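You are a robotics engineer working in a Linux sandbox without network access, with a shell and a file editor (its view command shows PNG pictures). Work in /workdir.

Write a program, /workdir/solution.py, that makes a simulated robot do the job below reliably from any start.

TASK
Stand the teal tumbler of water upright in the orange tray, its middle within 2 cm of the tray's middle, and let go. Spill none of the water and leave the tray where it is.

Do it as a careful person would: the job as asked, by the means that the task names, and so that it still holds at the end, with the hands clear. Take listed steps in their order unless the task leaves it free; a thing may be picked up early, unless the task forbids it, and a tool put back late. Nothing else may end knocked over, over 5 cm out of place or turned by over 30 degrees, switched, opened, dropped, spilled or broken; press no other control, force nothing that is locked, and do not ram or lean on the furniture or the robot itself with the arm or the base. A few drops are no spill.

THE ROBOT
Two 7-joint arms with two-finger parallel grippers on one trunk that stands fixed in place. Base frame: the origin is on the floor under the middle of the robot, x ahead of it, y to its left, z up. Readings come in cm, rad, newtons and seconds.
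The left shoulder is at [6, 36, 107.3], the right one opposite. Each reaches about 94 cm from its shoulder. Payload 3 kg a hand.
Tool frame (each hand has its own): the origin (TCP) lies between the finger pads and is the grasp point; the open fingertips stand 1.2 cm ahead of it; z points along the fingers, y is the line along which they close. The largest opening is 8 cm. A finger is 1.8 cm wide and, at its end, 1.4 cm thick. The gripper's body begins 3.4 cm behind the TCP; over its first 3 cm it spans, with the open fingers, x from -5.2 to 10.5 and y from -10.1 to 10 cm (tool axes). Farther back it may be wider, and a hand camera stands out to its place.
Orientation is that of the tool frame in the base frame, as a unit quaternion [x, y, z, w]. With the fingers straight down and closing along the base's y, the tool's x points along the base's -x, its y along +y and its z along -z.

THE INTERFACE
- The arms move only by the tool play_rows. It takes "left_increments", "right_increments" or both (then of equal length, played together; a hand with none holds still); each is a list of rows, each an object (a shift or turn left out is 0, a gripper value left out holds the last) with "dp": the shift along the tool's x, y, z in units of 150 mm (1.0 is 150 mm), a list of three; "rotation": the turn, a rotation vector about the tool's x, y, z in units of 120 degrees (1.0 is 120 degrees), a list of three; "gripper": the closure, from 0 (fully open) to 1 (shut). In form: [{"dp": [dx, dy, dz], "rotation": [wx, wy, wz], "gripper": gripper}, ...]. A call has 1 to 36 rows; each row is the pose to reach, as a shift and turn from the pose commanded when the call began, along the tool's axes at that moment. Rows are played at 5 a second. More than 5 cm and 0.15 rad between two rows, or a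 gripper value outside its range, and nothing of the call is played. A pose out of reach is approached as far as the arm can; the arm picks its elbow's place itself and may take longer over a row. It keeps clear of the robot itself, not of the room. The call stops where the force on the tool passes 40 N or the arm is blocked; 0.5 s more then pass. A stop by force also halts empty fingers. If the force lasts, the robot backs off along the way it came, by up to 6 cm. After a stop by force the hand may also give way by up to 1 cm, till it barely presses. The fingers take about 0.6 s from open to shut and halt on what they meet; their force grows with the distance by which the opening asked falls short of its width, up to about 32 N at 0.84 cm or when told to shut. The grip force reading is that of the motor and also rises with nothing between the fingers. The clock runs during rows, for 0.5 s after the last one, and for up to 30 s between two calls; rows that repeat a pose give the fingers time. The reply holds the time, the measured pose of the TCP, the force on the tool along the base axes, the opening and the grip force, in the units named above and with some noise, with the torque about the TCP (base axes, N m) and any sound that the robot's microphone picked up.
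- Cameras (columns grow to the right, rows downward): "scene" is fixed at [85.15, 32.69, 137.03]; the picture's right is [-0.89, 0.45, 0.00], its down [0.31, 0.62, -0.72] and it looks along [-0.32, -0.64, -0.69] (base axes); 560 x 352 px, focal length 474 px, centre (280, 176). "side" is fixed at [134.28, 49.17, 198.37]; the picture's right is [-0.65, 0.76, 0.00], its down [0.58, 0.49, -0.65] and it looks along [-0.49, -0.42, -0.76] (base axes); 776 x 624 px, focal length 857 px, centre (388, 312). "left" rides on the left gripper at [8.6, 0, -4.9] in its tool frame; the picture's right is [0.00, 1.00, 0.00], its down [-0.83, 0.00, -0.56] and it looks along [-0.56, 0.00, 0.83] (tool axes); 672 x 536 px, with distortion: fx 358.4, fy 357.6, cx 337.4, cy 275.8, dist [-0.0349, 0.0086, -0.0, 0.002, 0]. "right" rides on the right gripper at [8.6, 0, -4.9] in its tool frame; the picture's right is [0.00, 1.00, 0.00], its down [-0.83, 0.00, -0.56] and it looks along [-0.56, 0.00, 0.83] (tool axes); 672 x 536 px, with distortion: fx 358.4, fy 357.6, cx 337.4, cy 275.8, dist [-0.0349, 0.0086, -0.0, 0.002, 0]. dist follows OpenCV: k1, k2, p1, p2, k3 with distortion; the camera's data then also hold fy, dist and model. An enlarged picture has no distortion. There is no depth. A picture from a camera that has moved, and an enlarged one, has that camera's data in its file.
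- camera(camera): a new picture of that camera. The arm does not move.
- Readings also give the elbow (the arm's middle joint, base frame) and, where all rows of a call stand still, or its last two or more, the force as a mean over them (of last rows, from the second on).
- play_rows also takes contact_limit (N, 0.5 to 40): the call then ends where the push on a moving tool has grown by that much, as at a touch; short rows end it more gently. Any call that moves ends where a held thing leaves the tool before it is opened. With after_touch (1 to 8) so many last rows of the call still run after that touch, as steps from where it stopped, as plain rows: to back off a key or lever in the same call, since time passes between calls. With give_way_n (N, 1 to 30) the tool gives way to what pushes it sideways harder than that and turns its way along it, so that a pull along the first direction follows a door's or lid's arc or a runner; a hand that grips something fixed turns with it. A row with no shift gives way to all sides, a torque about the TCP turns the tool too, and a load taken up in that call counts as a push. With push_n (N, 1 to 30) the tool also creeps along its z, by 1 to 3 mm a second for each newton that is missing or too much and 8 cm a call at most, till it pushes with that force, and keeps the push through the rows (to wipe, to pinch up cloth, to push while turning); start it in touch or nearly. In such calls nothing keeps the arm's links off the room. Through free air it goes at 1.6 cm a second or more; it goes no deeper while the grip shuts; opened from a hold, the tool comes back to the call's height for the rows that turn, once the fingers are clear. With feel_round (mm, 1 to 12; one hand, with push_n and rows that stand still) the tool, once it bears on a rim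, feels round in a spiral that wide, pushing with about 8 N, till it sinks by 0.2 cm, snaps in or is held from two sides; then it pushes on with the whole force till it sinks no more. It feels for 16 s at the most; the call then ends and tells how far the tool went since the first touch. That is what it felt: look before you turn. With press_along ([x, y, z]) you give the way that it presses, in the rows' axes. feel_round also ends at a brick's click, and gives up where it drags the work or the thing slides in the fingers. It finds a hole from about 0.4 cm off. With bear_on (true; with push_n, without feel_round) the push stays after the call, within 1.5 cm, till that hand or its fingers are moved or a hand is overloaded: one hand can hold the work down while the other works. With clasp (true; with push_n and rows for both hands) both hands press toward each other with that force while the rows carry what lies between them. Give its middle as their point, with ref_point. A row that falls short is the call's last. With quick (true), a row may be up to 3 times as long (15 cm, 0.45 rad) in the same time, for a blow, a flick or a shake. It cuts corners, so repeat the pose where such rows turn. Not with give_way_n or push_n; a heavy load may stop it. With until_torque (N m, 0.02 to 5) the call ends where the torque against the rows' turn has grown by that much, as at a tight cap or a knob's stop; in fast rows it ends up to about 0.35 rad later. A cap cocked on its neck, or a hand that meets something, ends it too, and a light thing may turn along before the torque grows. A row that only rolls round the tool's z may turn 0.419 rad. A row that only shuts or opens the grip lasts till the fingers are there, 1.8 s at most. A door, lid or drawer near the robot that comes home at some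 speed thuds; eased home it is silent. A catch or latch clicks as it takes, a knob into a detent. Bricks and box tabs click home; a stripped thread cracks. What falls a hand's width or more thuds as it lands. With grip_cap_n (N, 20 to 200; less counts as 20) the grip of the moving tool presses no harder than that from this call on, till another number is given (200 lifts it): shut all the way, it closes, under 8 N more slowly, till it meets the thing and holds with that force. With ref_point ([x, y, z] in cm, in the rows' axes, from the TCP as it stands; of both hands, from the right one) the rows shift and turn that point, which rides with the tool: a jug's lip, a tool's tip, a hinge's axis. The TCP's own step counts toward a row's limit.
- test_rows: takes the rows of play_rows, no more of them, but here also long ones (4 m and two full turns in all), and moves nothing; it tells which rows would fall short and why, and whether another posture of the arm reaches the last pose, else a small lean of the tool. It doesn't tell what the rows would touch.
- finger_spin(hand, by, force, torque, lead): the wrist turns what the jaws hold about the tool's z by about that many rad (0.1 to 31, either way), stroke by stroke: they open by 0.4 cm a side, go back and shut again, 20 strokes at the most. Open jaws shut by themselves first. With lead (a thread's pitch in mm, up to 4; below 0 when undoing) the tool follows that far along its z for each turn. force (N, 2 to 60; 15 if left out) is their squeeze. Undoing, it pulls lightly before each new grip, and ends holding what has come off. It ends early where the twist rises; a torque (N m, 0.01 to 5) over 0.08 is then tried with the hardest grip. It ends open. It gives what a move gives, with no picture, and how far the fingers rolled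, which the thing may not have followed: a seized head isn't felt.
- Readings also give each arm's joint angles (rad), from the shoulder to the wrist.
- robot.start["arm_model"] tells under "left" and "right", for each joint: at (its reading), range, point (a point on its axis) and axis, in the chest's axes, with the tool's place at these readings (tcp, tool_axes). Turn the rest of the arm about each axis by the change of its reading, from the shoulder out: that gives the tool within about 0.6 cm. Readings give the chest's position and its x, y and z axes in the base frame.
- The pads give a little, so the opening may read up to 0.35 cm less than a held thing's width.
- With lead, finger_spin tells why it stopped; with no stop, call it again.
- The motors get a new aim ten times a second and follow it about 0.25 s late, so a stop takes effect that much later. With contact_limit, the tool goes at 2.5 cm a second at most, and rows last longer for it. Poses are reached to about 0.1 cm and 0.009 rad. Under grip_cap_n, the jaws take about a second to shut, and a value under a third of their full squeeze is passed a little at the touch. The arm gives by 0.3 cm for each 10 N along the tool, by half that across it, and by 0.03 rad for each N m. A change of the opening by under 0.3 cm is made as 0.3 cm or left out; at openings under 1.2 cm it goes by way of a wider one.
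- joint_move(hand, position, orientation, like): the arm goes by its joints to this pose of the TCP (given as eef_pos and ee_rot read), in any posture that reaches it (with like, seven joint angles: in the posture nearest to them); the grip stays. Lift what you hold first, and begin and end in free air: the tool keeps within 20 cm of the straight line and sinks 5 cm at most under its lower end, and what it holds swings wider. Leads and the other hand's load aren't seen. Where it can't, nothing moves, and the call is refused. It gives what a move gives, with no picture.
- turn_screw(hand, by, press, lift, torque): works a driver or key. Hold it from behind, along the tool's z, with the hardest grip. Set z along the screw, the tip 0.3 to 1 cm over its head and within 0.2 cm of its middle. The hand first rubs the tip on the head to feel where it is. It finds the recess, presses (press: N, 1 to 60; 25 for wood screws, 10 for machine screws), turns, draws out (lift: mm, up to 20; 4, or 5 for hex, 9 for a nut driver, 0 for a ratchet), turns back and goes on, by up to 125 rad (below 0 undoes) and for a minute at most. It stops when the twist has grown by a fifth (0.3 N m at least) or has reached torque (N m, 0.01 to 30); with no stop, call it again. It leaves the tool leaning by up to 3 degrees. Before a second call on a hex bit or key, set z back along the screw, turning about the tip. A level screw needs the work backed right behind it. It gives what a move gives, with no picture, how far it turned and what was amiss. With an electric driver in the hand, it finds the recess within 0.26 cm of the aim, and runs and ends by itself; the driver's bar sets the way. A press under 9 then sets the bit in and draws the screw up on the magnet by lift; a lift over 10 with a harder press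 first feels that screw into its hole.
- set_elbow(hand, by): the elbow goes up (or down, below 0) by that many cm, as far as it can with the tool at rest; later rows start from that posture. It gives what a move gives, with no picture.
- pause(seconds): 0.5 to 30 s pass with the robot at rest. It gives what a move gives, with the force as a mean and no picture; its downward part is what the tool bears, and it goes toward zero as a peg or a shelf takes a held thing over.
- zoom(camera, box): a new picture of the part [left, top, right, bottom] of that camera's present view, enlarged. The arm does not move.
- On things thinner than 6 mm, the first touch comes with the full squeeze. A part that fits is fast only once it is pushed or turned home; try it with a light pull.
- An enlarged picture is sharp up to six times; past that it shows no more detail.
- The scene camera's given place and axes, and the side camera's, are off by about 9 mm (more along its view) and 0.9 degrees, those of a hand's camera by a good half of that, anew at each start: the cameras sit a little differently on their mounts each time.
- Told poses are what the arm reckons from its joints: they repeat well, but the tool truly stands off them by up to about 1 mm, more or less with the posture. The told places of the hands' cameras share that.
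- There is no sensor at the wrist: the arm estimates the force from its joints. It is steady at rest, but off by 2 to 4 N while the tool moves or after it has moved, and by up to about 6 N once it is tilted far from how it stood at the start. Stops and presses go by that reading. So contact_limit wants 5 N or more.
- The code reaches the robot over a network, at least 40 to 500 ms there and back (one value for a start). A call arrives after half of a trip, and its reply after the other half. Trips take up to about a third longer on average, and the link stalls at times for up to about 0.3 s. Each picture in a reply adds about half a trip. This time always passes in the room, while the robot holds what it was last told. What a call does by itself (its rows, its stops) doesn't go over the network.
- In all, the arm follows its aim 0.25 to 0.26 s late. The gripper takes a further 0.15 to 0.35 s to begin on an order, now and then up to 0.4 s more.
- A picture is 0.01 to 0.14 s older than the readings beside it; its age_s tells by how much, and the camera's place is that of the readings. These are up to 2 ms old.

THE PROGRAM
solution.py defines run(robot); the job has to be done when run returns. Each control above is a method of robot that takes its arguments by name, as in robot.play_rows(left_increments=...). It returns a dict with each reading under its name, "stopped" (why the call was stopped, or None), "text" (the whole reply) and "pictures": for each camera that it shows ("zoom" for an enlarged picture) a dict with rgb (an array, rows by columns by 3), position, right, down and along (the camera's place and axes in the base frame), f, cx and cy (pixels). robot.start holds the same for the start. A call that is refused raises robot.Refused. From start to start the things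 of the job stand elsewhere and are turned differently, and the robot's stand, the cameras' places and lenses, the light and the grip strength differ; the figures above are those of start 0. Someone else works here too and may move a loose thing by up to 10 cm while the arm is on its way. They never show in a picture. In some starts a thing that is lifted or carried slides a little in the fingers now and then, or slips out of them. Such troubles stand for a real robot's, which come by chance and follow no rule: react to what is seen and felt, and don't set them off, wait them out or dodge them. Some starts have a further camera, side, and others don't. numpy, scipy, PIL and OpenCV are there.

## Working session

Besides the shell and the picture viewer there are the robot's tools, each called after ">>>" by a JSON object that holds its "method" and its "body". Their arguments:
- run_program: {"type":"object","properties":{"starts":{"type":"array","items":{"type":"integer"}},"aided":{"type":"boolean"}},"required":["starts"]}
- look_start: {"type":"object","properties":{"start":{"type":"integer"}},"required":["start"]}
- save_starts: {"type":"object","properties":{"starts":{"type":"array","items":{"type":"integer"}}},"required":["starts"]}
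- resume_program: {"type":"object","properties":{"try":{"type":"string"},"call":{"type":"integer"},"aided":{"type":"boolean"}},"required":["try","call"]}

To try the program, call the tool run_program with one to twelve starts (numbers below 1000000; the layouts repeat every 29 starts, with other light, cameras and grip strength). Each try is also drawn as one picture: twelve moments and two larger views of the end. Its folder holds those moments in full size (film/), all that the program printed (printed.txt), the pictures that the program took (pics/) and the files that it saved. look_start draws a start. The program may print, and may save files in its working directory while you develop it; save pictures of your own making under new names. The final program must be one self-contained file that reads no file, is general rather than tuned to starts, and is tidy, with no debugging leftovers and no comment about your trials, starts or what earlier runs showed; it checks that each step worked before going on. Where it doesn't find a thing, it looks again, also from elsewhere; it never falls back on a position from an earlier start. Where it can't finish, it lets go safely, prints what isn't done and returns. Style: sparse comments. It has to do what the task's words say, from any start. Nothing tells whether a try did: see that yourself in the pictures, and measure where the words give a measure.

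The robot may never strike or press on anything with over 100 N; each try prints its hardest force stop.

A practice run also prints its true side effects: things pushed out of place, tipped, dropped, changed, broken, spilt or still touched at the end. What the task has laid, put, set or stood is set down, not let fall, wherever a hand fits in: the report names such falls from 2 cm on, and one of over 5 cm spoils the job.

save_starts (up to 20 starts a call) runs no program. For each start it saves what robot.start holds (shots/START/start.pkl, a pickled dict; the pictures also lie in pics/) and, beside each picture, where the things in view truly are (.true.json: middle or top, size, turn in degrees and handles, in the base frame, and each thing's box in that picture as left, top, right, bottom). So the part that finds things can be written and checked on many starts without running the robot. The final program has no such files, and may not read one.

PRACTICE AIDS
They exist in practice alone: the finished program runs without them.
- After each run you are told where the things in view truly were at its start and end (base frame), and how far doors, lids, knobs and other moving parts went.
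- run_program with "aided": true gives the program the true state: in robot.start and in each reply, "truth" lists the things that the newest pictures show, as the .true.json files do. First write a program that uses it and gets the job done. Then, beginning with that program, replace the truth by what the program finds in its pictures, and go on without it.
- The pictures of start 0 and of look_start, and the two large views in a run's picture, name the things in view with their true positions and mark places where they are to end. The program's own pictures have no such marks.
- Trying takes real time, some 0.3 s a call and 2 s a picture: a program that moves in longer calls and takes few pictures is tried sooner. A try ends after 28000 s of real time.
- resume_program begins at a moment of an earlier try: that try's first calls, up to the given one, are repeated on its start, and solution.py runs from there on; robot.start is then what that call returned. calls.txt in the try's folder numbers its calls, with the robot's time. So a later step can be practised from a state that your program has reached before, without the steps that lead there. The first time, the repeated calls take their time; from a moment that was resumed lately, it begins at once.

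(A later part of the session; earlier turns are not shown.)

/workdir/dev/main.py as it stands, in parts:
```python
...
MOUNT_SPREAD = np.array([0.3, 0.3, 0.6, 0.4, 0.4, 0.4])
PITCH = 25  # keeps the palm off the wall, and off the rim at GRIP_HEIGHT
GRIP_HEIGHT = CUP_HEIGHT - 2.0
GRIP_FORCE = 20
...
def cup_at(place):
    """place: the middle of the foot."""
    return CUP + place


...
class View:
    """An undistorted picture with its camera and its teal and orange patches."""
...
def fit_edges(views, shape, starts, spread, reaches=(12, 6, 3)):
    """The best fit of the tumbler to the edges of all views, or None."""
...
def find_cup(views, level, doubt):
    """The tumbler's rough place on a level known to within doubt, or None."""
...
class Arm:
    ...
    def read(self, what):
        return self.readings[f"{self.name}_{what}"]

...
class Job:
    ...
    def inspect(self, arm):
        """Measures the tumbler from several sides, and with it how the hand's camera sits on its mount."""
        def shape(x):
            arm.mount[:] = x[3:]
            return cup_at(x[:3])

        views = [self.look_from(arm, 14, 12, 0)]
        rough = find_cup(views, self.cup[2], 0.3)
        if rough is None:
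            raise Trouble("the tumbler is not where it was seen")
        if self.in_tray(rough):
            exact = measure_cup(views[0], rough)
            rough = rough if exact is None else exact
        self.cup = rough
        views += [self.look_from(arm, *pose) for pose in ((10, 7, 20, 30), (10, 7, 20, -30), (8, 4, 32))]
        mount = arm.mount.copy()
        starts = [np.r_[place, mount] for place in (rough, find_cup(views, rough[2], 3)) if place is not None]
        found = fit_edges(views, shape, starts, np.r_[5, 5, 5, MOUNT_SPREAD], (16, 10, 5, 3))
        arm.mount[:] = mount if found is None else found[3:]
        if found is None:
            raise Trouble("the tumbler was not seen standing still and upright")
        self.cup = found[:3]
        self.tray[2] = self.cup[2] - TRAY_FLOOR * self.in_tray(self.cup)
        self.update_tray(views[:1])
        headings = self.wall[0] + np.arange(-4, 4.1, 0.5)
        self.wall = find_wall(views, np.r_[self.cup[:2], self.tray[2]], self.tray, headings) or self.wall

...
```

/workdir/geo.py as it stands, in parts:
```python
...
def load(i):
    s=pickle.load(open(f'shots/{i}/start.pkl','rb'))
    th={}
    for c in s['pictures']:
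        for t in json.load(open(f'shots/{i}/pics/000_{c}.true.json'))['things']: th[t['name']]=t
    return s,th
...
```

```bash
cd /workdir && for s in 0 4 7 20 25; do echo == $s; sed 's/array//g; s/np.float64//g' runs/006_start$s/trace.txt; done; ls runs/006_start4; du -sh runs/006_start4
```

```text
== 0
[0] survey cup [ 65.9  -31.26  64.36] tray [81.11 -9.43 64.75 44.71] wall [-45.47  75.5 ]
[0] plan right [81.11 -9.43 65.15] [  0.   -45.47] [  1.82 -45.47]
[16] update_tray True [80.78 -9.77 65.2  44.28]
[16] inspect right cup [ 65.39 -31.38  65.19] room 6.8 tray [80.78 -9.77 65.2  44.28] wall [-44.97  75.21] mount [ 0.31  0.19 -0.02  0.16 -0.03  0.51]
[16] plan right [80.78 -9.77 65.6 ] [  0.   -44.97] [  1.23 -44.97]
[19] measure_cup (([-0.07,  0.04,  0.03]), (0.94))
[22] measure_cup (([0.03, 0.02, 0.  ]), (0.72))
[25] measure_cup (([-0.03,  0.06, -0.  ]), (0.92))
[28] measure_cup (([-0.12,  0.12,  0.01]), (0.75))
[31] see_hold [-0.15  0.2   7.84 -0.77] w 7.1 F 19.1 at [ 65.43 -31.37  73.19]
[31] grasp [ 65.41 -31.36  65.19]
[34] see_hold [-0.14  0.2   7.87 -0.68] w 7.1 F 18.6 at [ 65.37 -31.45  80.98]
[34] plan right [80.78 -9.77 65.6 ] [  0.   -44.97] [  1.23 -44.97]
[37] see_hold [-0.07  0.1   8.02 -1.08] w 7.06 F 18.1 at [80.72 -9.73 81.53]
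[37] update_tray True [80.81 -9.65 65.27 44.1 ]
[40] see_hold [-0.08  0.11  7.87 -0.23] w 7.06 F 17.7 at [80.77 -9.79 75.56]
   call 41 stopped: stopped in row 27 (right hand): the force on the tool changed by as much as was asked; the
[43] set_down [80.78 -9.77 65.6 ] -> [80.82 -9.74 65.6 ] drop 8.04
[43] carry 
[46] measure_cup (([ 0.05, -0.18,  0.03]), (0.93))
[46] update_tray True [80.72 -9.74 65.28 44.32]
[46] check True [80.87 -9.92 65.63] off 0.24
clock 79.8
== 4
[0] survey cup [ 74.98 -13.08  65.66] tray [67.96 30.09 65.88 88.84] wall [-1.21 78.45]
[0] plan right [70.67  9.55 65.88] [ 0.   -1.21] [ 0.   -1.21]
[14] update_tray False [67.96 30.09 65.35 88.84]
[14] inspect right cup [ 75.67 -13.46  65.35] room 4.2 tray [67.96 30.09 65.35 88.84] wall [-0.21 79.89] mount [ 0.11  0.45  0.43  0.08 -0.1  -0.48]
[14] plan right [71.93  9.6  65.35] [ 0.   -0.21] [ 0.   -0.21]
[17] measure_cup (([ 0.05, -0.02, -0.  ]), (0.88))
[20] measure_cup (([ 0.14, -0.01, -0.05]), (0.87))
[23] measure_cup (([ 0.18, -0.04, -0.02]), (0.82))
[26] measure_cup (([0.1 , 0.08, 0.03]), (0.91))
[29] see_hold [ 0.1   0.    8.05 -0.98] w 7.24 F 17.5 at [ 75.63 -13.51  73.38]
[29] grasp [ 75.67 -13.45  65.35]
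[32] see_hold [ 0.11 -0.    8.11 -1.14] w 7.24 F 17.6 at [ 74.72 -13.46  81.15]
[32] plan right [71.93  9.6  65.35] [ 0.   -0.21] [ 0.   -0.21]
[35] see_hold [ 0.09  0.02  8.16 -2.19] w 7.24 F 17.8 at [71.92  9.57 81.32]
[38] see_hold [ 0.08  0.02  8.1  -1.42] w 7.24 F 17.4 at [71.94  9.62 75.28]
   call 39 stopped: stopped in row 26 (right hand): the force on the tool changed by as much as was asked; the
[41] set_down [71.93  9.6  65.35] -> [71.93  9.6  65.35] drop 8.08
[41] carry 
[41] plan left [67.96 30.09 65.75] [ 0.   -0.21] [ 0.   -0.21]
[56] update_tray True [69.09 30.21 65.14 89.19]
[56] inspect left cup [72.01  9.6  65.14] room 8.1 tray [69.09 30.21 65.14 89.19] wall [-0.71 80.  ] mount [-0.46  0.14 -0.07 -0.47 -0.01 -0.24]
[56] plan left [69.09 30.21 65.54] [ 0.   -0.71] [ 0.   -0.71]
[59] measure_cup (([ 0.05, -0.  ,  0.02]), (0.89))
[62] measure_cup (([ 0.13, -0.03, -0.01]), (0.88))
[65] measure_cup (([0.08, 0.03, 0.  ]), (0.86))
[68] measure_cup (([-0.05, -0.03,  0.01]), (0.77))
[71] see_hold [-0.06 -0.07  7.87 -0.7 ] w 7.21 F 17.5 at [71.99  9.57 73.13]
[71] grasp [72.01  9.58 65.14]
[74] see_hold [-0.05 -0.06  7.81  0.52] w 7.21 F 17.9 at [72.13  9.57 80.89]
[74] plan left [69.09 30.21 65.54] [ 0.   -0.71] [ 0.   -0.71]
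[77] see_hold [-0.03 -0.05  7.79  0.08] w 7.21 F 17.9 at [69.07 30.26 81.28]
[77] update_tray True [68.87 30.28 65.21 89.17]
[80] see_hold [-0.03 -0.06  7.98 -1.35] w 7.21 F 18.7 at [69.15 30.12 75.22]
   call 81 stopped: stopped in row 25 (left hand): the force on the tool changed by as much as was asked; the 
[83] set_down [69.09 30.21 65.54] -> [69.08 30.2  65.54] drop 8.10
[83] carry 
[86] measure_cup (([ 0.12, -0.07,  0.02]), (0.92))
[86] update_tray True [68.93 30.24 65.21 89.28]
[86] check True [69.2  30.13 65.56] off 0.29
clock 158.4
== 7
[0] survey cup [ 57.11 -32.78  64.72] tray [83.34 -6.07 64.59 52.78] wall [-45.46  75.28]
[0] plan right [83.34 -6.07 64.99] [  0.   -45.46] [  5.84 -20.46]
[15] update_tray True [83.16 -5.65 65.05 53.42]
[15] inspect right cup [ 58.07 -32.48  65.04] room 11.1 tray [83.16 -5.65 65.05 53.42] wall [-44.96  75.18] mount [-0.03 -0.22 -1.26  0.15 -0.3   0.03]
[15] plan right [83.16 -5.65 65.45] [  0.   -44.96] [  5.48 -24.96]
[18] measure_cup (([-0.01,  0.04,  0.02]), (0.94))
[21] measure_cup (([-0.01,  0.02,  0.02]), (0.73))
[24] measure_cup (([-0.09,  0.07,  0.07]), (0.91))
[27] measure_cup (([-0.11,  0.11,  0.02]), (0.81))
[30] see_hold [-0.16  0.14  7.88 -0.84] w 7.07 F 17.3 at [ 58.06 -32.48  73.07]
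[30] grasp [ 58.08 -32.48  65.04]
[33] see_hold [-0.15  0.12  7.95 -1.01] w 7.07 F 16.8 at [ 58.09 -32.51  80.81]
[33] plan right [83.16 -5.65 65.45] [  0.   -44.96] [  5.48 -24.96]
[36] see_hold [-0.08 -0.02  7.9  -1.14] w 7.03 F 16.1 at [83.1  -5.58 81.37]
[36] update_tray True [83.45 -5.88 65.11 50.13]
[39] see_hold [-0.06 -0.04  7.95 -1.53] w 7.03 F 15.8 at [83.15 -5.64 75.32]
   call 40 stopped: stopped in row 27 (right hand): the force on the tool changed by as much as was asked; the
[42] set_down [83.16 -5.65 65.45] -> [83.16 -5.66 65.45] drop 8.09
[42] carry 
[45] measure_cup (([ 0.19, -0.22,  0.03]), (0.89))
[45] update_tray True [83.16 -5.79 65.13 52.34]
[45] check True [83.35 -5.88 65.47] off 0.21
clock 85.7
== 20
[0] survey cup [ 60.55 -29.93  65.54] tray [80.71 -7.74 65.54 46.79] wall [-44.93  74.8 ]
[0] plan right [80.71 -7.74 65.94] [  0.   -44.93] [  1.92 -44.93]
[14] update_tray True [80.82 -7.52 65.3  47.51]
[14] inspect right cup [ 61.12 -29.57  65.3 ] room 10.9 tray [80.82 -7.52 65.3  47.51] wall [-44.93  75.03] mount [ 0.02  0.08  0.05  0.31 -0.43 -0.08]
[14] plan right [80.82 -7.52 65.7 ] [  0.   -44.93] [  2.17 -44.93]
[17] measure_cup (([-0.01,  0.  ,  0.03]), (0.93))
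[20] measure_cup (([ 0.05, -0.04, -0.  ]), (0.91))
[23] measure_cup (([-0.  ,  0.01,  0.02]), (0.9))
[26] measure_cup (([-0.1 ,  0.07,  0.  ]), (0.74))
[29] see_hold [-0.12  0.14  7.86 -0.53] w 7.19 F 19.3 at [ 61.12 -29.6   73.36]
[29] grasp [ 61.12 -29.57  65.3 ]
[32] see_hold [-0.11  0.14  7.89 -0.56] w 7.19 F 19.1 at [ 61.18 -29.57  81.13]
[32] plan right [80.82 -7.52 65.7 ] [  0.   -44.93] [  2.17 -44.93]
[35] see_hold [-0.09  0.09  7.88 -0.02] w 7.19 F 18.7 at [80.76 -7.53 81.57]
[35] update_tray True [80.89 -7.58 65.39 47.01]
[38] see_hold [-0.1   0.13  7.96 -1.29] w 7.19 F 19.4 at [80.84 -7.45 75.6 ]
   call 39 stopped: stopped in row 25 (right hand): the force on the tool changed by as much as was asked; the
[41] set_down [80.82 -7.52 65.7 ] -> [80.91 -7.57 65.7 ] drop 8.17
[41] carry 
[44] measure_cup (([ 0.07, -0.11,  0.03]), (0.92))
[44] update_tray True [80.94 -7.55 65.41 47.44]
[44] check True [80.98 -7.68 65.73] off 0.14
clock 70.1
== 25
[0] survey cup [76.05 -2.44 65.26] tray [69.   35.5  65.36 89.41] wall [-1.16 79.41]
[0] plan left [69.   35.5  65.76] [ 0.   -1.16] [ 0.   -1.16]
[15] update_tray True [68.72 35.31 65.34 88.87]
[15] inspect left cup [76.04 -1.9  65.34] room 3.7 tray [68.72 35.31 65.34 88.87] wall [-0.16 79.78] mount [-0.2   0.34 -0.19 -0.76 -0.09  0.34]
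[15] plan left [68.72 35.31 65.74] [ 0.   -0.16] [ 0.   -0.16]
[18] measure_cup (([ 0.06, -0.01,  0.01]), (0.89))
[21] measure_cup (([ 0.16, -0.01, -0.02]), (0.8))
[24] measure_cup (([0.12, 0.02, 0.01]), (0.87))
[27] measure_cup (([0.11, 0.01, 0.03]), (0.92))
[30] see_hold [ 0.15  0.03  8.02 -0.34] w 7.17 F 18.2 at [75.98 -1.85 73.4 ]
[30] grasp [76.04 -1.89 65.34]
[33] see_hold [ 0.16  0.03  8.04 -0.32] w 7.17 F 18.2 at [74.66 -1.9  81.18]
[33] plan left [68.72 35.31 65.74] [ 0.   -0.16] [ 0.   -0.16]
[36] see_hold [ 0.35  0.01  8.14 -0.93] w 7.11 F 15.7 at [68.57 35.23 81.58]
[36] update_tray True [68.68 35.16 65.38 89.6 ]
[39] see_hold [ 0.36  0.01  8.2  -1.23] w 7.11 F 16.4 at [68.72 35.33 75.74]
   call 40 stopped: stopped in row 26 (left hand): the force on the tool changed by as much as was asked; the 
[42] set_down [68.72 35.31 65.74] -> [68.74 35.35 65.74] drop 8.24
[42] carry 
[45] measure_cup (([ 0.27, -0.07, -0.01]), (0.93))
[45] update_tray True [68.86 35.29 65.37 89.82]
[45] check True [69.01 35.28 65.74] off 0.15
clock 90.0
calls.txt
film
film.png
log.pkl
pics
printed.txt
solution.py
trace.txt
46M	runs/006_start4
```

View /workdir/runs/006_start4/film.png

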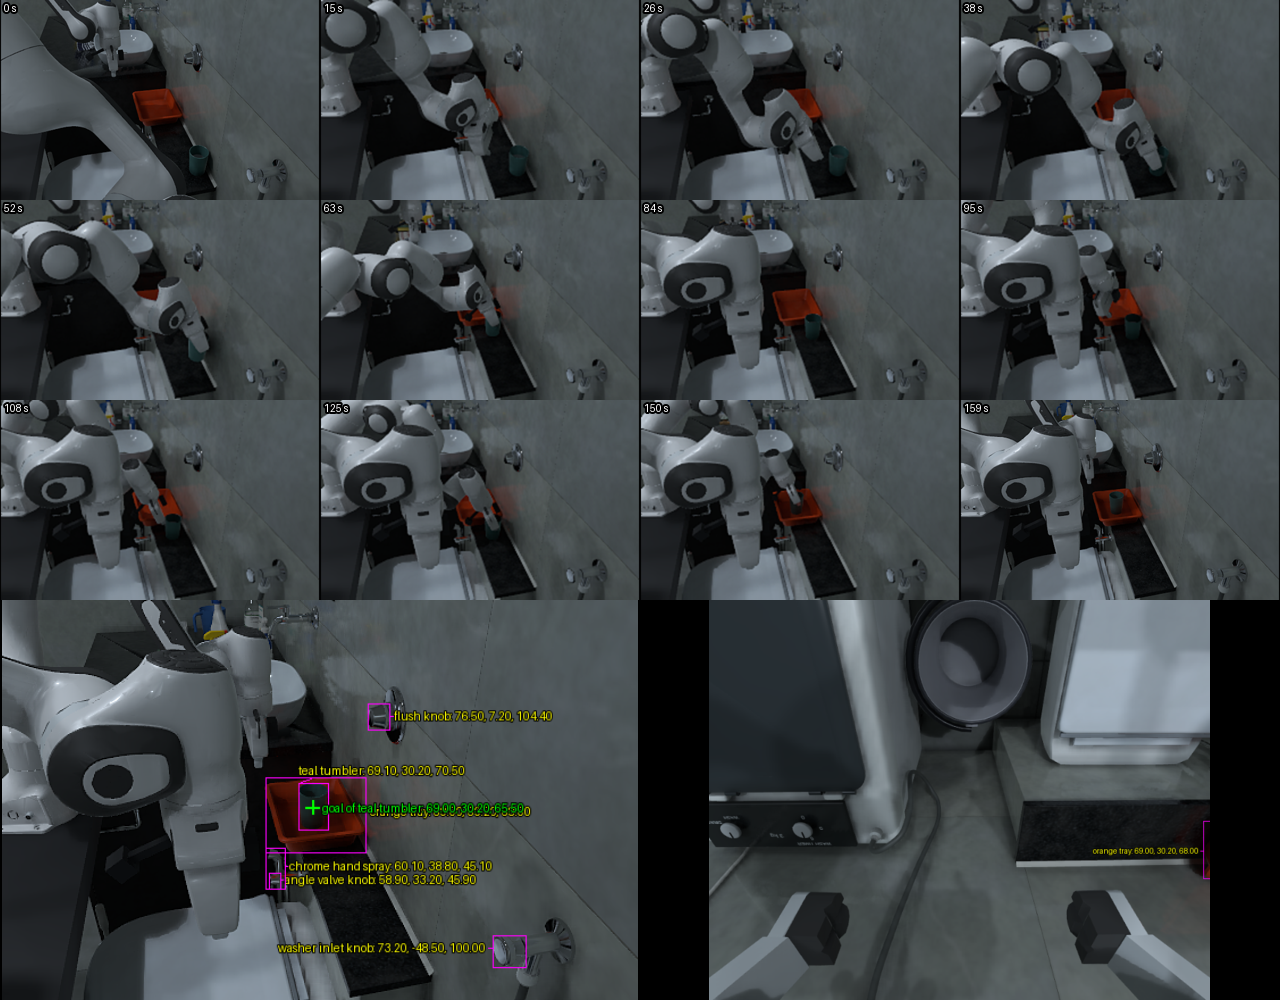

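>>> {"method": "run_program", "body": {"starts": [1,2,3,5,6,8,9,10,11,13,14,15]}}

```text
start 1: the program ran to its end; ended at 81 s after 46 calls; force stops 0; side effects: none; picture: runs/007_start1/film.png
truly, at the start (base frame, cm): teal tumbler middle [64.1, -28.9, 70.1], turned -134.0 degrees; tray top [80.8, -9.7, 65.5], turned -136.0 degrees; flush knob middle [69.8, -31.3, 104.4], slid to -0.0 (shut 0.0, open 0.8); orange tray middle [80.8, -9.7, 68.0], turned -136.0 degrees
truly, at the end (base frame, cm): teal tumbler middle [80.8, -9.6, 70.5], turned -133.0 degrees; tray top [80.8, -9.7, 65.5], turned -136.0 degrees; orange tray middle [80.8, -9.7, 68.0], turned -136.0 degrees; flush knob middle [69.8, -31.3, 104.4], slid to -0.0 (shut 0.0, open 0.8); hand spray lever middle [82.5, 0.7, 47.3], turned to -0.0 degrees (shut 0.0, open 8.0); angle valve knob middle [75.7, -0.4, 45.9], turned to 0.0 degrees (shut 0.0, open 90.0); chrome hand spray middle [80.5, 2.6, 45.1], turned -135.0 degrees
truly, parts that move: flush knob slides from 0 (shut) to 8 (open) mm: -0 at the start, -0 to -0 on the way, -0 at the end; angle valve knob turns from 0 (shut) to 90 (open) degrees: 0 at the start, 0 to 0 on the way, 0 at the end; toilet lid turns from 0 (shut) to 98 (open) degrees: -0 at the start, -0 to -0 on the way, -0 at the end; toilet seat turns from 0 (shut) to 96 (open) degrees: -0 at the start, -0 to -0 on the way, -0 at the end; hand spray lever turns from 0 (shut) to 8 (open) degrees: -0 at the start, -0 to -0 on the way, -0 at the end
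Done: the tumbler stands in the middle of the tray.

start 2: the program ran to its end; ended at 74 s after 45 calls; force stops 0; side effects: none; picture: runs/007_start2/film.png
truly, at the start (base frame, cm): teal tumbler middle [75.5, 13.4, 70.1], turned 84.0 degrees; tray top [68.9, 35.3, 65.5], turned -91.0 degrees; flush knob middle [76.5, 12.2, 104.4], slid to -0.0 (shut 0.0, open 0.8); orange tray middle [68.9, 35.3, 68.0], turned -91.0 degrees; tap lever middle [70.0, 80.0, 110.1], turned to 0.0 degrees (shut 0.0, open 90.0)
truly, at the end (base frame, cm): teal tumbler middle [68.9, 35.3, 70.5], turned 85.0 degrees; tray top [68.9, 35.2, 65.5], turned -91.0 degrees; orange tray middle [68.9, 35.2, 68.0], turned -91.0 degrees; flush knob middle [76.5, 12.2, 104.4], slid to -0.0 (shut 0.0, open 0.8); hand spray lever middle [62.9, 43.8, 47.3], turned to -0.0 degrees (shut 0.0, open 8.0); angle valve knob middle [58.9, 38.2, 45.9], turned to 0.0 degrees (shut 0.0, open 90.0); chrome hand spray middle [60.1, 43.8, 45.1], turned -90.0 degrees
truly, parts that move: flush knob slides from 0 (shut) to 8 (open) mm: -0 at the start, -0 to -0 on the way, -0 at the end; tap lever turns from 0 (shut) to 90 (open) degrees: 0 at the start, 0 to 0 on the way, 0 at the end; angle valve knob turns from 0 (shut) to 90 (open) degrees: 0 at the start, 0 to 0 on the way, 0 at the end; hand spray lever turns from 0 (shut) to 8 (open) degrees: -0 at the start, -0 to -0 on the way, -0 at the end; toilet seat turns from 0 (shut) to 96 (open) degrees: -0 at the start, -0 to -0 on the way, -0 at the end; toilet lid turns from 0 (shut) to 98 (open) degrees: -0 at the start, -0 to -0 on the way, -0 at the end
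Done: the tumbler stands in the middle of the tray.

start 3: the program ran to its end; ended at 85 s after 48 calls; force stops 0; side effects: none; picture: runs/007_start3/film.png
truly, at the start (base frame, cm): teal tumbler middle [77.8, -7.4, 70.1], turned -17.0 degrees; tray top [73.9, 30.3, 65.5], turned -91.0 degrees; flush knob middle [81.5, 7.2, 104.4], slid to -0.0 (shut 0.0, open 0.8); orange tray middle [73.9, 30.3, 68.0], turned -91.0 degrees
truly, at the end (base frame, cm): teal tumbler middle [74.0, 30.0, 70.5], turned -17.0 degrees; tray top [74.0, 30.2, 65.5], turned -91.0 degrees; orange tray middle [74.0, 30.2, 68.0], turned -91.0 degrees; flush knob middle [81.5, 7.2, 104.4], slid to -0.0 (shut 0.0, open 0.8); angle valve knob middle [63.9, 33.2, 45.9], turned to 0.0 degrees (shut 0.0, open 90.0); hand spray lever middle [67.9, 38.8, 47.3], turned to -0.0 degrees (shut 0.0, open 8.0); chrome hand spray middle [65.1, 38.8, 45.1], turned -90.0 degrees
truly, parts that move: flush knob slides from 0 (shut) to 8 (open) mm: -0 at the start, -0 to -0 on the way, -0 at the end; toilet seat turns from 0 (shut) to 96 (open) degrees: -0 at the start, -0 to -0 on the way, -0 at the end; angle valve knob turns from 0 (shut) to 90 (open) degrees: 0 at the start, 0 to 0 on the way, 0 at the end; hand spray lever turns from 0 (shut) to 8 (open) degrees: -0 at the start, -0 to -0 on the way, -0 at the end
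Done: the tumbler stands in the middle of the tray.

start 5: the program ran to its end; ended at 83 s after 47 calls; force stops 0; side effects: none; picture: runs/007_start5/film.png
truly, at the start (base frame, cm): teal tumbler middle [67.4, -14.5, 70.1], turned 93.0 degrees; tray top [69.0, 30.2, 65.5], turned -91.0 degrees; orange tray middle [69.0, 30.2, 68.0], turned -91.0 degrees; flush knob middle [76.5, 7.2, 104.4], slid to -0.0 (shut 0.0, open 0.8); hand spray lever middle [62.9, 38.8, 47.3], turned to -0.0 degrees (shut 0.0, open 8.0); chrome hand spray middle [60.1, 38.8, 45.1], turned -90.0 degrees; angle valve knob middle [58.9, 33.2, 45.9], turned to 0.0 degrees (shut 0.0, open 90.0)
truly, at the end (base frame, cm): teal tumbler middle [68.8, 30.3, 70.5], turned 93.0 degrees; tray top [69.0, 30.2, 65.5], turned -91.0 degrees; orange tray middle [69.0, 30.2, 68.0], turned -91.0 degrees; flush knob middle [76.5, 7.2, 104.4], slid to -0.0 (shut 0.0, open 0.8); hand spray lever middle [62.9, 38.8, 47.3], turned to -0.0 degrees (shut 0.0, open 8.0); angle valve knob middle [58.9, 33.2, 45.9], turned to 0.0 degrees (shut 0.0, open 90.0); chrome hand spray middle [60.1, 38.8, 45.1], turned -90.0 degrees
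truly, parts that move: flush knob slides from 0 (shut) to 8 (open) mm: -0 at the start, -0 to -0 on the way, -0 at the end; hand spray lever turns from 0 (shut) to 8 (open) degrees: -0 at the start, -0 to -0 on the way, -0 at the end; angle valve knob turns from 0 (shut) to 90 (open) degrees: 0 at the start, 0 to 0 on the way, 0 at the end; toilet seat turns from 0 (shut) to 96 (open) degrees: -0 at the start, -0 to -0 on the way, -0 at the end; toilet lid turns from 0 (shut) to 98 (open) degrees: -0 at the start, -0 to -0 on the way, -0 at the end
Done: the tumbler stands in the middle of the tray.

start 6: the program ran to its end; ended at 79 s after 45 calls; force stops 0; side effects: none; picture: runs/007_start6/film.png
truly, at the start (base frame, cm): teal tumbler middle [64.6, 2.5, 70.1], turned -177.0 degrees; tray top [63.9, 40.3, 65.5], turned -91.0 degrees; orange tray middle [63.9, 40.3, 68.0], turned -91.0 degrees; flush knob middle [71.5, 17.2, 104.4], slid to -0.0 (shut 0.0, open 0.8); washer inlet knob middle [68.2, -38.5, 100.0], turned to 0.0 degrees (shut 0.0, open 90.0); inlet hose middle [68.7, -36.5, 60.9]
truly, at the end (base frame, cm): teal tumbler middle [63.9, 40.4, 70.5], turned -178.0 degrees; tray top [64.0, 40.2, 65.5], turned -91.0 degrees; orange tray middle [64.0, 40.2, 68.0], turned -91.0 degrees; washer inlet knob middle [68.2, -38.5, 100.0], turned to 0.0 degrees (shut 0.0, open 90.0); flush knob middle [71.5, 17.2, 104.4], slid to -0.0 (shut 0.0, open 0.8); hand spray lever middle [57.9, 48.8, 47.3], turned to -0.0 degrees (shut 0.0, open 8.0); angle valve knob middle [53.9, 43.2, 45.9], turned to 0.0 degrees (shut 0.0, open 90.0); chrome hand spray middle [55.1, 48.8, 45.1], turned -90.0 degrees
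truly, parts that move: flush knob slides from 0 (shut) to 8 (open) mm: -0 at the start, -0 to -0 on the way, -0 at the end; washer inlet knob turns from 0 (shut) to 90 (open) degrees: 0 at the start, 0 to 0 on the way, 0 at the end; toilet seat turns from 0 (shut) to 96 (open) degrees: -0 at the start, -0 to -0 on the way, -0 at the end; toilet lid turns from 0 (shut) to 98 (open) degrees: -0 at the start, -0 to -0 on the way, -0 at the end; hand spray lever turns from 0 (shut) to 8 (open) degrees: -0 at the start, -0 to -0 on the way, -0 at the end; angle valve knob turns from 0 (shut) to 90 (open) degrees: 0 at the start, 0 to 0 on the way, 0 at the end
Done: the tumbler stands in the middle of the tray.

start 8: the program ran to its end; ended at 83 s after 45 calls; force stops 0; side effects: none; picture: runs/007_start8/film.png
truly, at the start (base frame, cm): teal tumbler middle [77.0, -2.0, 70.1], turned 113.0 degrees; tray top [74.0, 30.2, 65.5], turned -91.0 degrees; flush knob middle [81.5, 7.2, 104.4], slid to -0.0 (shut 0.0, open 0.8); orange tray middle [74.0, 30.2, 68.0], turned -91.0 degrees
truly, at the end (base frame, cm): teal tumbler middle [74.0, 30.3, 70.5], turned 113.0 degrees; tray top [74.0, 30.2, 65.5], turned -91.0 degrees; orange tray middle [74.0, 30.2, 68.0], turned -91.0 degrees; flush knob middle [81.5, 7.2, 104.4], slid to -0.0 (shut 0.0, open 0.8); hand spray lever middle [67.9, 38.8, 47.3], turned to -0.0 degrees (shut 0.0, open 8.0); angle valve knob middle [63.9, 33.2, 45.9], turned to 0.0 degrees (shut 0.0, open 90.0); chrome hand spray middle [65.1, 38.8, 45.1], turned -90.0 degrees
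truly, parts that move: flush knob slides from 0 (shut) to 8 (open) mm: -0 at the start, -0 to -0 on the way, -0 at the end; toilet seat turns from 0 (shut) to 96 (open) degrees: -0 at the start, -0 to -0 on the way, -0 at the end; toilet lid turns from 0 (shut) to 98 (open) degrees: -0 at the start, -0 to -0 on the way, -0 at the end; angle valve knob turns from 0 (shut) to 90 (open) degrees: 0 at the start, 0 to 0 on the way, 0 at the end; hand spray lever turns from 0 (shut) to 8 (open) degrees: -0 at the start, -0 to -0 on the way, -0 at the end
Done: the tumbler stands in the middle of the tray.

start 9: the program ran to its end; ended at 83 s after 45 calls; force stops 0; side effects: none; picture: runs/007_start9/film.png
truly, at the start (base frame, cm): teal tumbler middle [74.9, -11.9, 70.1], turned 129.0 degrees; tray top [73.9, 35.3, 65.5], turned -91.0 degrees; flush knob middle [81.5, 12.2, 104.4], slid to -0.0 (shut 0.0, open 0.8); orange tray middle [73.9, 35.3, 68.0], turned -91.0 degrees
truly, at the end (base frame, cm): teal tumbler middle [73.8, 35.1, 70.5], turned 133.0 degrees; tray top [74.0, 35.3, 65.5], turned -91.0 degrees; orange tray middle [74.0, 35.3, 68.0], turned -91.0 degrees; flush knob middle [81.5, 12.2, 104.4], slid to -0.0 (shut 0.0, open 0.8); hand spray lever middle [67.9, 43.8, 47.3], turned to -0.0 degrees (shut 0.0, open 8.0); angle valve knob middle [63.9, 38.2, 45.9], turned to 0.0 degrees (shut 0.0, open 90.0); chrome hand spray middle [65.1, 43.8, 45.1], turned -90.0 degrees
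truly, parts that move: flush knob slides from 0 (shut) to 8 (open) mm: -0 at the start, -0 to -0 on the way, -0 at the end; hand spray lever turns from 0 (shut) to 8 (open) degrees: -0 at the start, -0 to -0 on the way, -0 at the end; angle valve knob turns from 0 (shut) to 90 (open) degrees: 0 at the start, 0 to 0 on the way, 0 at the end
Done: the tumbler stands in the middle of the tray.

start 10: the program ran to its end; ended at 72 s after 44 calls; force stops 0; side effects: none; picture: runs/007_start10/film.png
truly, at the start (base frame, cm): teal tumbler middle [81.0, 5.3, 70.1], turned -24.0 degrees; tray top [73.9, 30.3, 65.5], turned -91.0 degrees; orange tray middle [73.9, 30.3, 68.0], turned -91.0 degrees; flush knob middle [81.5, 7.2, 104.4], slid to -0.0 (shut 0.0, open 0.8); hand spray lever middle [67.9, 38.8, 47.3], turned to -0.0 degrees (shut 0.0, open 8.0); chrome hand spray middle [65.1, 38.8, 45.1], turned -90.0 degrees; angle valve knob middle [63.9, 33.2, 45.9], turned to 0.0 degrees (shut 0.0, open 90.0)
truly, at the end (base frame, cm): teal tumbler middle [73.9, 30.2, 70.5], turned -24.0 degrees; tray top [74.0, 30.2, 65.5], turned -91.0 degrees; orange tray middle [74.0, 30.2, 68.0], turned -91.0 degrees; flush knob middle [81.5, 7.2, 104.4], slid to -0.0 (shut 0.0, open 0.8); hand spray lever middle [67.9, 38.8, 47.3], turned to -0.0 degrees (shut 0.0, open 8.0); angle valve knob middle [63.9, 33.2, 45.9], turned to 0.0 degrees (shut 0.0, open 90.0); chrome hand spray middle [65.1, 38.8, 45.1], turned -90.0 degrees
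truly, parts that move: flush knob slides from 0 (shut) to 8 (open) mm: -0 at the start, -0 to -0 on the way, -0 at the end; hand spray lever turns from 0 (shut) to 8 (open) degrees: -0 at the start, -0 to -0 on the way, -0 at the end; angle valve knob turns from 0 (shut) to 90 (open) degrees: 0 at the start, 0 to 0 on the way, 0 at the end; toilet seat turns from 0 (shut) to 96 (open) degrees: -0 at the start, -0 to -0 on the way, -0 at the end
Done: the tumbler stands in the middle of the tray.

start 11: the program ran to its end; ended at 101 s after 48 calls; force stops 0; side effects: none; picture: runs/007_start11/film.png
truly, at the start (base frame, cm): teal tumbler middle [70.6, -12.6, 70.1], turned -37.0 degrees; tray top [66.7, 33.2, 65.5], turned 91.0 degrees; washer lid middle [42.2, -68.0, 62.4], turned to -0.0 degrees (shut 0.0, open 104.0); orange tray middle [66.7, 33.2, 68.0], turned 91.0 degrees; flush knob middle [76.5, 12.2, 104.4], slid to -0.0 (shut 0.0, open 0.8); wash timer middle [70.1, -64.2, 64.1], turned to 0.0 degrees (shut 0.0, open 270.0); drain dial middle [70.1, -80.0, 64.1], turned to 0.0 degrees (shut 0.0, open 60.0); washer inlet knob middle [73.2, -43.5, 100.0], turned to 0.0 degrees (shut 0.0, open 90.0); inlet hose middle [73.7, -41.5, 60.9]
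truly, at the end (base frame, cm): teal tumbler middle [66.7, 33.3, 70.5], turned -37.0 degrees; tray top [66.7, 33.2, 65.5], turned 91.0 degrees; orange tray middle [66.7, 33.2, 68.0], turned 91.0 degrees; washer inlet knob middle [73.2, -43.5, 100.0], turned to 0.0 degrees (shut 0.0, open 90.0); flush knob middle [76.5, 12.2, 104.4], slid to -0.0 (shut 0.0, open 0.8); angle valve knob middle [58.9, 38.2, 45.9], turned to 0.0 degrees (shut 0.0, open 90.0); hand spray lever middle [62.9, 43.8, 47.3], turned to -0.0 degrees (shut 0.0, open 8.0); chrome hand spray middle [60.1, 43.8, 45.1], turned -90.0 degrees
truly, parts that move: washer lid turns from 0 (shut) to 104 (open) degrees: -0 at the start, -0 to -0 on the way, -0 at the end; flush knob slides from 0 (shut) to 8 (open) mm: -0 at the start, -0 to -0 on the way, -0 at the end; wash timer turns from 0 (shut) to 270 (open) degrees: 0 at the start, 0 to 0 on the way, 0 at the end; drain dial turns from 0 (shut) to 60 (open) degrees: 0 at the start, 0 to 0 on the way, 0 at the end; washer inlet knob turns from 0 (shut) to 90 (open) degrees: 0 at the start, 0 to 0 on the way, 0 at the end; angle valve knob turns from 0 (shut) to 90 (open) degrees: 0 at the start, 0 to 0 on the way, 0 at the end; hand spray lever turns from 0 (shut) to 8 (open) degrees: -0 at the start, -0 to -0 on the way, -0 at the end
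Done: the tumbler stands in the middle of the tray.

start 13: the program ran to its end; ended at 100 s after 45 calls; force stops 0; side effects: none; picture: runs/007_start13/film.png
truly, at the start (base frame, cm): teal tumbler middle [75.3, 4.9, 70.1], turned -37.0 degrees; tray top [68.9, 35.3, 65.5], turned -91.0 degrees; flush knob middle [76.5, 12.2, 104.4], slid to -0.0 (shut 0.0, open 0.8); orange tray middle [68.9, 35.3, 68.0], turned -91.0 degrees
truly, at the end (base frame, cm): teal tumbler middle [68.8, 35.3, 70.5], turned -37.0 degrees; tray top [69.0, 35.3, 65.5], turned -91.0 degrees; orange tray middle [69.0, 35.3, 68.0], turned -91.0 degrees; flush knob middle [76.5, 12.2, 104.4], slid to -0.0 (shut 0.0, open 0.8); hand spray lever middle [62.9, 43.8, 47.3], turned to -0.0 degrees (shut 0.0, open 8.0); angle valve knob middle [58.9, 38.2, 45.9], turned to 0.0 degrees (shut 0.0, open 90.0); chrome hand spray middle [60.1, 43.8, 45.1], turned -90.0 degrees
truly, parts that move: flush knob slides from 0 (shut) to 8 (open) mm: -0 at the start, -0 to -0 on the way, -0 at the end; angle valve knob turns from 0 (shut) to 90 (open) degrees: 0 at the start, 0 to 0 on the way, 0 at the end; toilet seat turns from 0 (shut) to 96 (open) degrees: -0 at the start, -0 to -0 on the way, -0 at the end; hand spray lever turns from 0 (shut) to 8 (open) degrees: -0 at the start, -0 to -0 on the way, -0 at the end
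Done: the tumbler stands in the middle of the tray.

start 14: the program ran to its end; ended at 79 s after 45 calls; force stops 0; side effects: none; picture: runs/007_start14/film.png
truly, at the start (base frame, cm): teal tumbler middle [59.8, -28.2, 70.1], turned -42.0 degrees; tray top [80.8, -9.7, 65.5], turned -136.0 degrees; flush knob middle [69.8, -31.3, 104.4], slid to -0.0 (shut 0.0, open 0.8); washer inlet knob middle [28.1, -68.4, 100.0], turned to 0.0 degrees (shut 0.0, open 90.0); orange tray middle [80.8, -9.7, 68.0], turned -136.0 degrees; inlet hose middle [29.9, -67.3, 60.9]
truly, at the end (base frame, cm): teal tumbler middle [80.9, -9.6, 70.5], turned -42.0 degrees; tray top [80.8, -9.7, 65.5], turned -136.0 degrees; orange tray middle [80.8, -9.7, 68.0], turned -136.0 degrees; flush knob middle [69.8, -31.3, 104.4], slid to -0.0 (shut 0.0, open 0.8); hand spray lever middle [82.5, 0.7, 47.3], turned to -0.0 degrees (shut 0.0, open 8.0); angle valve knob middle [75.7, -0.4, 45.9], turned to 0.0 degrees (shut 0.0, open 90.0); chrome hand spray middle [80.5, 2.6, 45.1], turned -135.0 degrees
truly, parts that move: flush knob slides from 0 (shut) to 8 (open) mm: -0 at the start, -0 to -0 on the way, -0 at the end; washer inlet knob turns from 0 (shut) to 90 (open) degrees: 0 at the start, 0 to 0 on the way, 0 at the end; toilet lid turns from 0 (shut) to 98 (open) degrees: -0 at the start, -0 to -0 on the way, -0 at the end; toilet seat turns from 0 (shut) to 96 (open) degrees: -0 at the start, -0 to -0 on the way, -0 at the end; angle valve knob turns from 0 (shut) to 90 (open) degrees: 0 at the start, 0 to 0 on the way, 0 at the end; hand spray lever turns from 0 (shut) to 8 (open) degrees: -0 at the start, -0 to -0 on the way, -0 at the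 end
Done: the tumbler stands in the middle of the tray.

start 15: the program ran to its end; ended at 70 s after 44 calls; force stops 0; side effects: none; picture: runs/007_start15/film.png
truly, at the start (base frame, cm): teal tumbler middle [76.2, 12.4, 70.1], turned 169.0 degrees; tray top [69.0, 35.2, 65.5], turned -91.0 degrees; orange tray middle [69.0, 35.2, 68.0], turned -91.0 degrees; flush knob middle [76.5, 12.2, 104.4], slid to -0.0 (shut 0.0, open 0.8); hand spray lever middle [62.9, 43.8, 47.3], turned to -0.0 degrees (shut 0.0, open 8.0); chrome hand spray middle [60.1, 43.8, 45.1], turned -90.0 degrees; angle valve knob middle [58.9, 38.2, 45.9], turned to 0.0 degrees (shut 0.0, open 90.0); inlet hose middle [73.7, -41.5, 60.9]
truly, at the end (base frame, cm): teal tumbler middle [68.8, 35.3, 70.5], turned 168.0 degrees; tray top [69.0, 35.2, 65.5], turned -91.0 degrees; orange tray middle [69.0, 35.2, 68.0], turned -91.0 degrees; washer inlet knob middle [73.2, -43.5, 100.0], turned to 0.0 degrees (shut 0.0, open 90.0); flush knob middle [76.5, 12.2, 104.4], slid to -0.0 (shut 0.0, open 0.8); hand spray lever middle [62.9, 43.8, 47.3], turned to -0.0 degrees (shut 0.0, open 8.0); angle valve knob middle [58.9, 38.2, 45.9], turned to 0.0 degrees (shut 0.0, open 90.0); chrome hand spray middle [60.1, 43.8, 45.1], turned -90.0 degrees
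truly, parts that move: flush knob slides from 0 (shut) to 8 (open) mm: -0 at the start, -0 to -0 on the way, -0 at the end; hand spray lever turns from 0 (shut) to 8 (open) degrees: -0 at the start, -0 to -0 on the way, -0 at the end; angle valve knob turns from 0 (shut) to 90 (open) degrees: 0 at the start, 0 to 0 on the way, 0 at the end; toilet seat turns from 0 (shut) to 96 (open) degrees: -0 at the start, -0 to -0 on the way, -0 at the end; washer inlet knob turns from 0 (shut) to 90 (open) degrees: 0 at the start, 0 to 0 on the way, 0 at the end
Done: the tumbler stands in the middle of the tray.
```

```bash
cd /workdir && cat > dev/sum.py <<'EOF'
import sys,re,glob
for d in sorted(glob.glob(f'runs/{sys.argv[1]}_*'),key=lambda d:int(re.findall(r'\d+',d)[-1])):
    t=open(d+'/trace.txt').read().replace('array','').replace('np.float64','')
    hold=[m.split() for m in re.findall(r'see_hold \[(.*?)\]',t)]
    sl=[f'{float(h[2])-float(hold[0][2]):.1f}/{float(h[3]):.0f}' for h in hold[1:]]
    print(d[5:],'z',re.findall(r'inspect (\w)\w+ cup \[.*? ([\d.]+) *\] room',t),'slide',' '.join(sl),'none',t.count('None'),'minmatch',min(re.findall(r'\]\), \(([\d.]+)\)\)',t) or ['-']),'off',re.findall(r'off ([\d.]+)',t),[l for l in t.split('\n') if 'TROUBLE' in l or ('stopped' in l and 'as much as' not in l)],'touch',t.count('as much as'))
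EOF
python dev/sum.py 007; cat runs/007_start9/calls.txt | cut -c1-150 | sed -n 1,50p
```

```text
007_start1 z [('r', '65.31')] slide 0.0/-1 0.0/-1 0.1/-1 none 0 minmatch 0.71 off ['0.15'] [] touch 1
007_start2 z [('l', '65.33')] slide 0.0/-0 0.1/-1 0.1/-1 none 0 minmatch 0.83 off ['0.14'] [] touch 1
007_start3 z [('l', '65.06')] slide 0.0/-1 0.0/-1 -0.0/-1 -0.1/-1 none 0 minmatch 0.69 off ['0.40'] [] touch 1
007_start5 z [('l', '65.37')] slide 0.1/-1 0.1/-1 0.1/-1 0.1/-1 none 0 minmatch 0.71 off ['0.04'] [] touch 1
007_start6 z [('l', '65.49')] slide 0.0/-1 -0.0/0 -0.0/-0 none 0 minmatch 0.78 off ['0.04'] [] touch 1
007_start8 z [('l', '65.02')] slide 0.0/-1 0.0/-1 -0.0/-1 none 0 minmatch 0.71 off ['0.27'] [] touch 1
007_start9 z [('l', '65.23')] slide 0.1/-1 0.1/-1 0.1/-1 none 0 minmatch 0.75 off ['0.25'] [] touch 1
007_start10 z [('l', '65.34')] slide 0.0/-0 0.0/-0 0.0/-0 none 0 minmatch 0.89 off ['0.12'] [] touch 1
007_start11 z [('l', '65.09')] slide 0.2/-1 0.1/-1 0.3/-2 0.2/-1 none 0 minmatch 0.74 off ['0.12'] [] touch 1
007_start13 z [('l', '65.43')] slide 0.0/-0 -0.0/-0 -0.0/0 none 0 minmatch 0.73 off ['0.18'] [] touch 1
007_start14 z [('r', '65.34')] slide -0.0/-0 -0.0/-1 -0.0/-1 none 0 minmatch 0.76 off ['0.23'] [] touch 1
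007_start15 z [('l', '65.31')] slide 0.0/-0 0.1/-0 0.1/-1 none 0 minmatch 0.78 off ['0.14'] [] touch 1
1 4.0 s play_rows
2 7.3 s play_rows
3 11.8 s play_rows
4 13.3 s play_rows
5 14.5 s pause
6 14.7 s camera
7 17.4 s play_rows
8 18.6 s pause
9 18.8 s camera
10 22.5 s play_rows
11 23.7 s pause
12 23.9 s camera
13 26.4 s play_rows
14 27.5 s pause
15 27.8 s camera
16 30.5 s play_rows
17 31.7 s pause
18 31.9 s camera
19 34.1 s play_rows
20 35.4 s pause
21 35.5 s camera
22 38.3 s play_rows
23 39.5 s pause
24 39.7 s camera
25 42.5 s play_rows
26 43.7 s pause
27 44.0 s camera
28 47.0 s play_rows
29 48.2 s pause
30 48.4 s camera
31 51.8 s play_rows
32 53.0 s pause
33 53.2 s camera
34 61.3 s play_rows
35 62.5 s pause
36 62.7 s camera
37 66.2 s play_rows
38 67.4 s pause
39 67.5 s camera
40 74.3 s play_rows
41 76.8 s play_rows
42 79.5 s play_rows
43 81.3 s play_rows
44 82.5 s pause
45 82.7 s camera
```

```bash
cd /workdir && cat > dev/t_cal.py <<'EOF'
import sys,glob,pickle,os; sys.path[:0]=['/workdir/dev']
from main import *
import main
np.set_printoptions(precision=2,suppress=True,linewidth=220)
def views_of(d,n=8):
    s,log=pickle.load(open(d+'/log.pkl','rb')); st=dict(s); mount=np.zeros(6); V=[]
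    for name,k,r in log:
        if name=='camera':
            h=k['camera']
            if h in('left','right') and len(V)<n: V.append(View(r['pictures'][h],(np.array(st[h+'_eef_pos']),Rotation.from_quat(st[h+'_ee_rot']).as_matrix()),mount))
        else: st=r
    return V,mount
SETS=[[0,1,2,3],[1,2,3],[0,1,2],[0,1,2,3,4],[0,1,2,3,4,5],[0,1,2,3,5,6],[0,1,2,3,5,6,7],[1,2,3,5,6],[0,5]]
def one(d):
    V,mount=views_of(d)
    def shape(x):
        mount[:]=x[3:]; return cup_at(x[:3])
    c=find_cup(V[:4],65.3,2); o=[]
    for S in SETS:
        x=fit_edges([V[i] for i in S],shape,[np.r_[c,np.zeros(6)]],np.r_[5,5,5,MOUNT_SPREAD],(16,10,5,3))
        o.append(np.nan if x is None else x[2]-65.1)
    return o
if __name__=='__main__':
    from multiprocessing import Pool
    ds=sorted(glob.glob('runs/00[67]_*'))
    o=np.array(Pool(2).map(one,ds))
    for S,z in zip(SETS,o.T): print(S,z,'mean %.2f sd %.2f'%(np.nanmean(z),np.nanstd(z)))
EOF
OMP_NUM_THREADS=1 python dev/t_cal.py; python -c "
import json;print([t for t in json.load(open('/workdir/shots/6/pics/000_scene.true.json'))['things'] if 'tumbler' in t['name']])"
```

```text
[0, 1, 2, 3] [ 0.1   0.18  0.19  0.25  0.25 -0.07  0.21  0.23 -0.01  0.33  0.23  0.21  0.24 -0.04  0.28  0.39 -0.03  0.13] mean 0.17 sd 0.13
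[1, 2, 3] [ 0.29  0.12  0.19  0.26  0.29 -0.11  0.19  0.18  0.07  0.26  0.1   0.18  0.19 -0.01  0.32  0.34 -0.08  0.16] mean 0.16 sd 0.13
[0, 1, 2] [ 0.07  0.24  0.21  0.15  0.19  0.1   0.3   0.13 -0.12  0.34  0.37  0.21  0.24 -0.11  0.02  0.46  0.07  0.02] mean 0.16 sd 0.15
[0, 1, 2, 3, 4] [ 0.09  0.18  0.12  0.17  0.22 -0.06  0.15  0.18 -0.1   0.07  0.11  0.14  0.15 -0.16  0.3   0.34 -0.05  0.08] mean 0.11 sd 0.13
[0, 1, 2, 3, 4, 5] [ 0.11  0.17  0.1   0.15  0.23 -0.07  0.1   0.18 -0.03  0.17  0.07  0.11  0.13 -0.21  0.16  0.24 -0.17  0.02] mean 0.08 sd 0.12
[0, 1, 2, 3, 5, 6] [ 0.12  0.11  0.16  0.1   0.15 -0.06  0.12  0.22  0.04  0.19  0.11  0.17  0.13 -0.17  0.17  0.26 -0.18  0.13] mean 0.10 sd 0.12
[0, 1, 2, 3, 5, 6, 7] [ 0.17  0.12  0.13  0.11  0.14  0.08  0.11  0.1   0.02  0.21  0.09  0.14  0.16 -0.17  0.16  0.11  0.12  0.1 ] mean 0.11 sd 0.08
[1, 2, 3, 5, 6] [-0.03  0.01  0.15  0.27  0.22 -0.11 -0.1   0.21  0.16  0.24  0.01  0.17  0.14 -0.04  0.3   0.15 -0.07  0.21] mean 0.11 sd 0.13
[0, 5] [-0.15  0.08  0.31  0.05  0.11  0.02  0.26  0.07 -0.14  0.5   0.41  0.23  0.36  0.04  0.23  0.16  0.35  0.2 ] mean 0.17 sd 0.18
[{'name': 'teal tumbler', 'centre': [64.6, 2.5, 70.1], 'size': [7.4, 7.2, 10.0], 'yaw': -177.0, 'tilt': 0, 'foot_top_z': [65.1, 75.1], 'box': [246, 101, 274, 144]}]
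```

```bash
cd /workdir && sed -i 's/(8, 4, 32))\]/(9, 4, 42))]/; s/GRIP_HEIGHT = CUP_HEIGHT - 2.0/GRIP_HEIGHT = CUP_HEIGHT - 2.1/' dev/main.py && cat dev/main.py dev/hooks.py > solution.py
```

```text
(no output)
```

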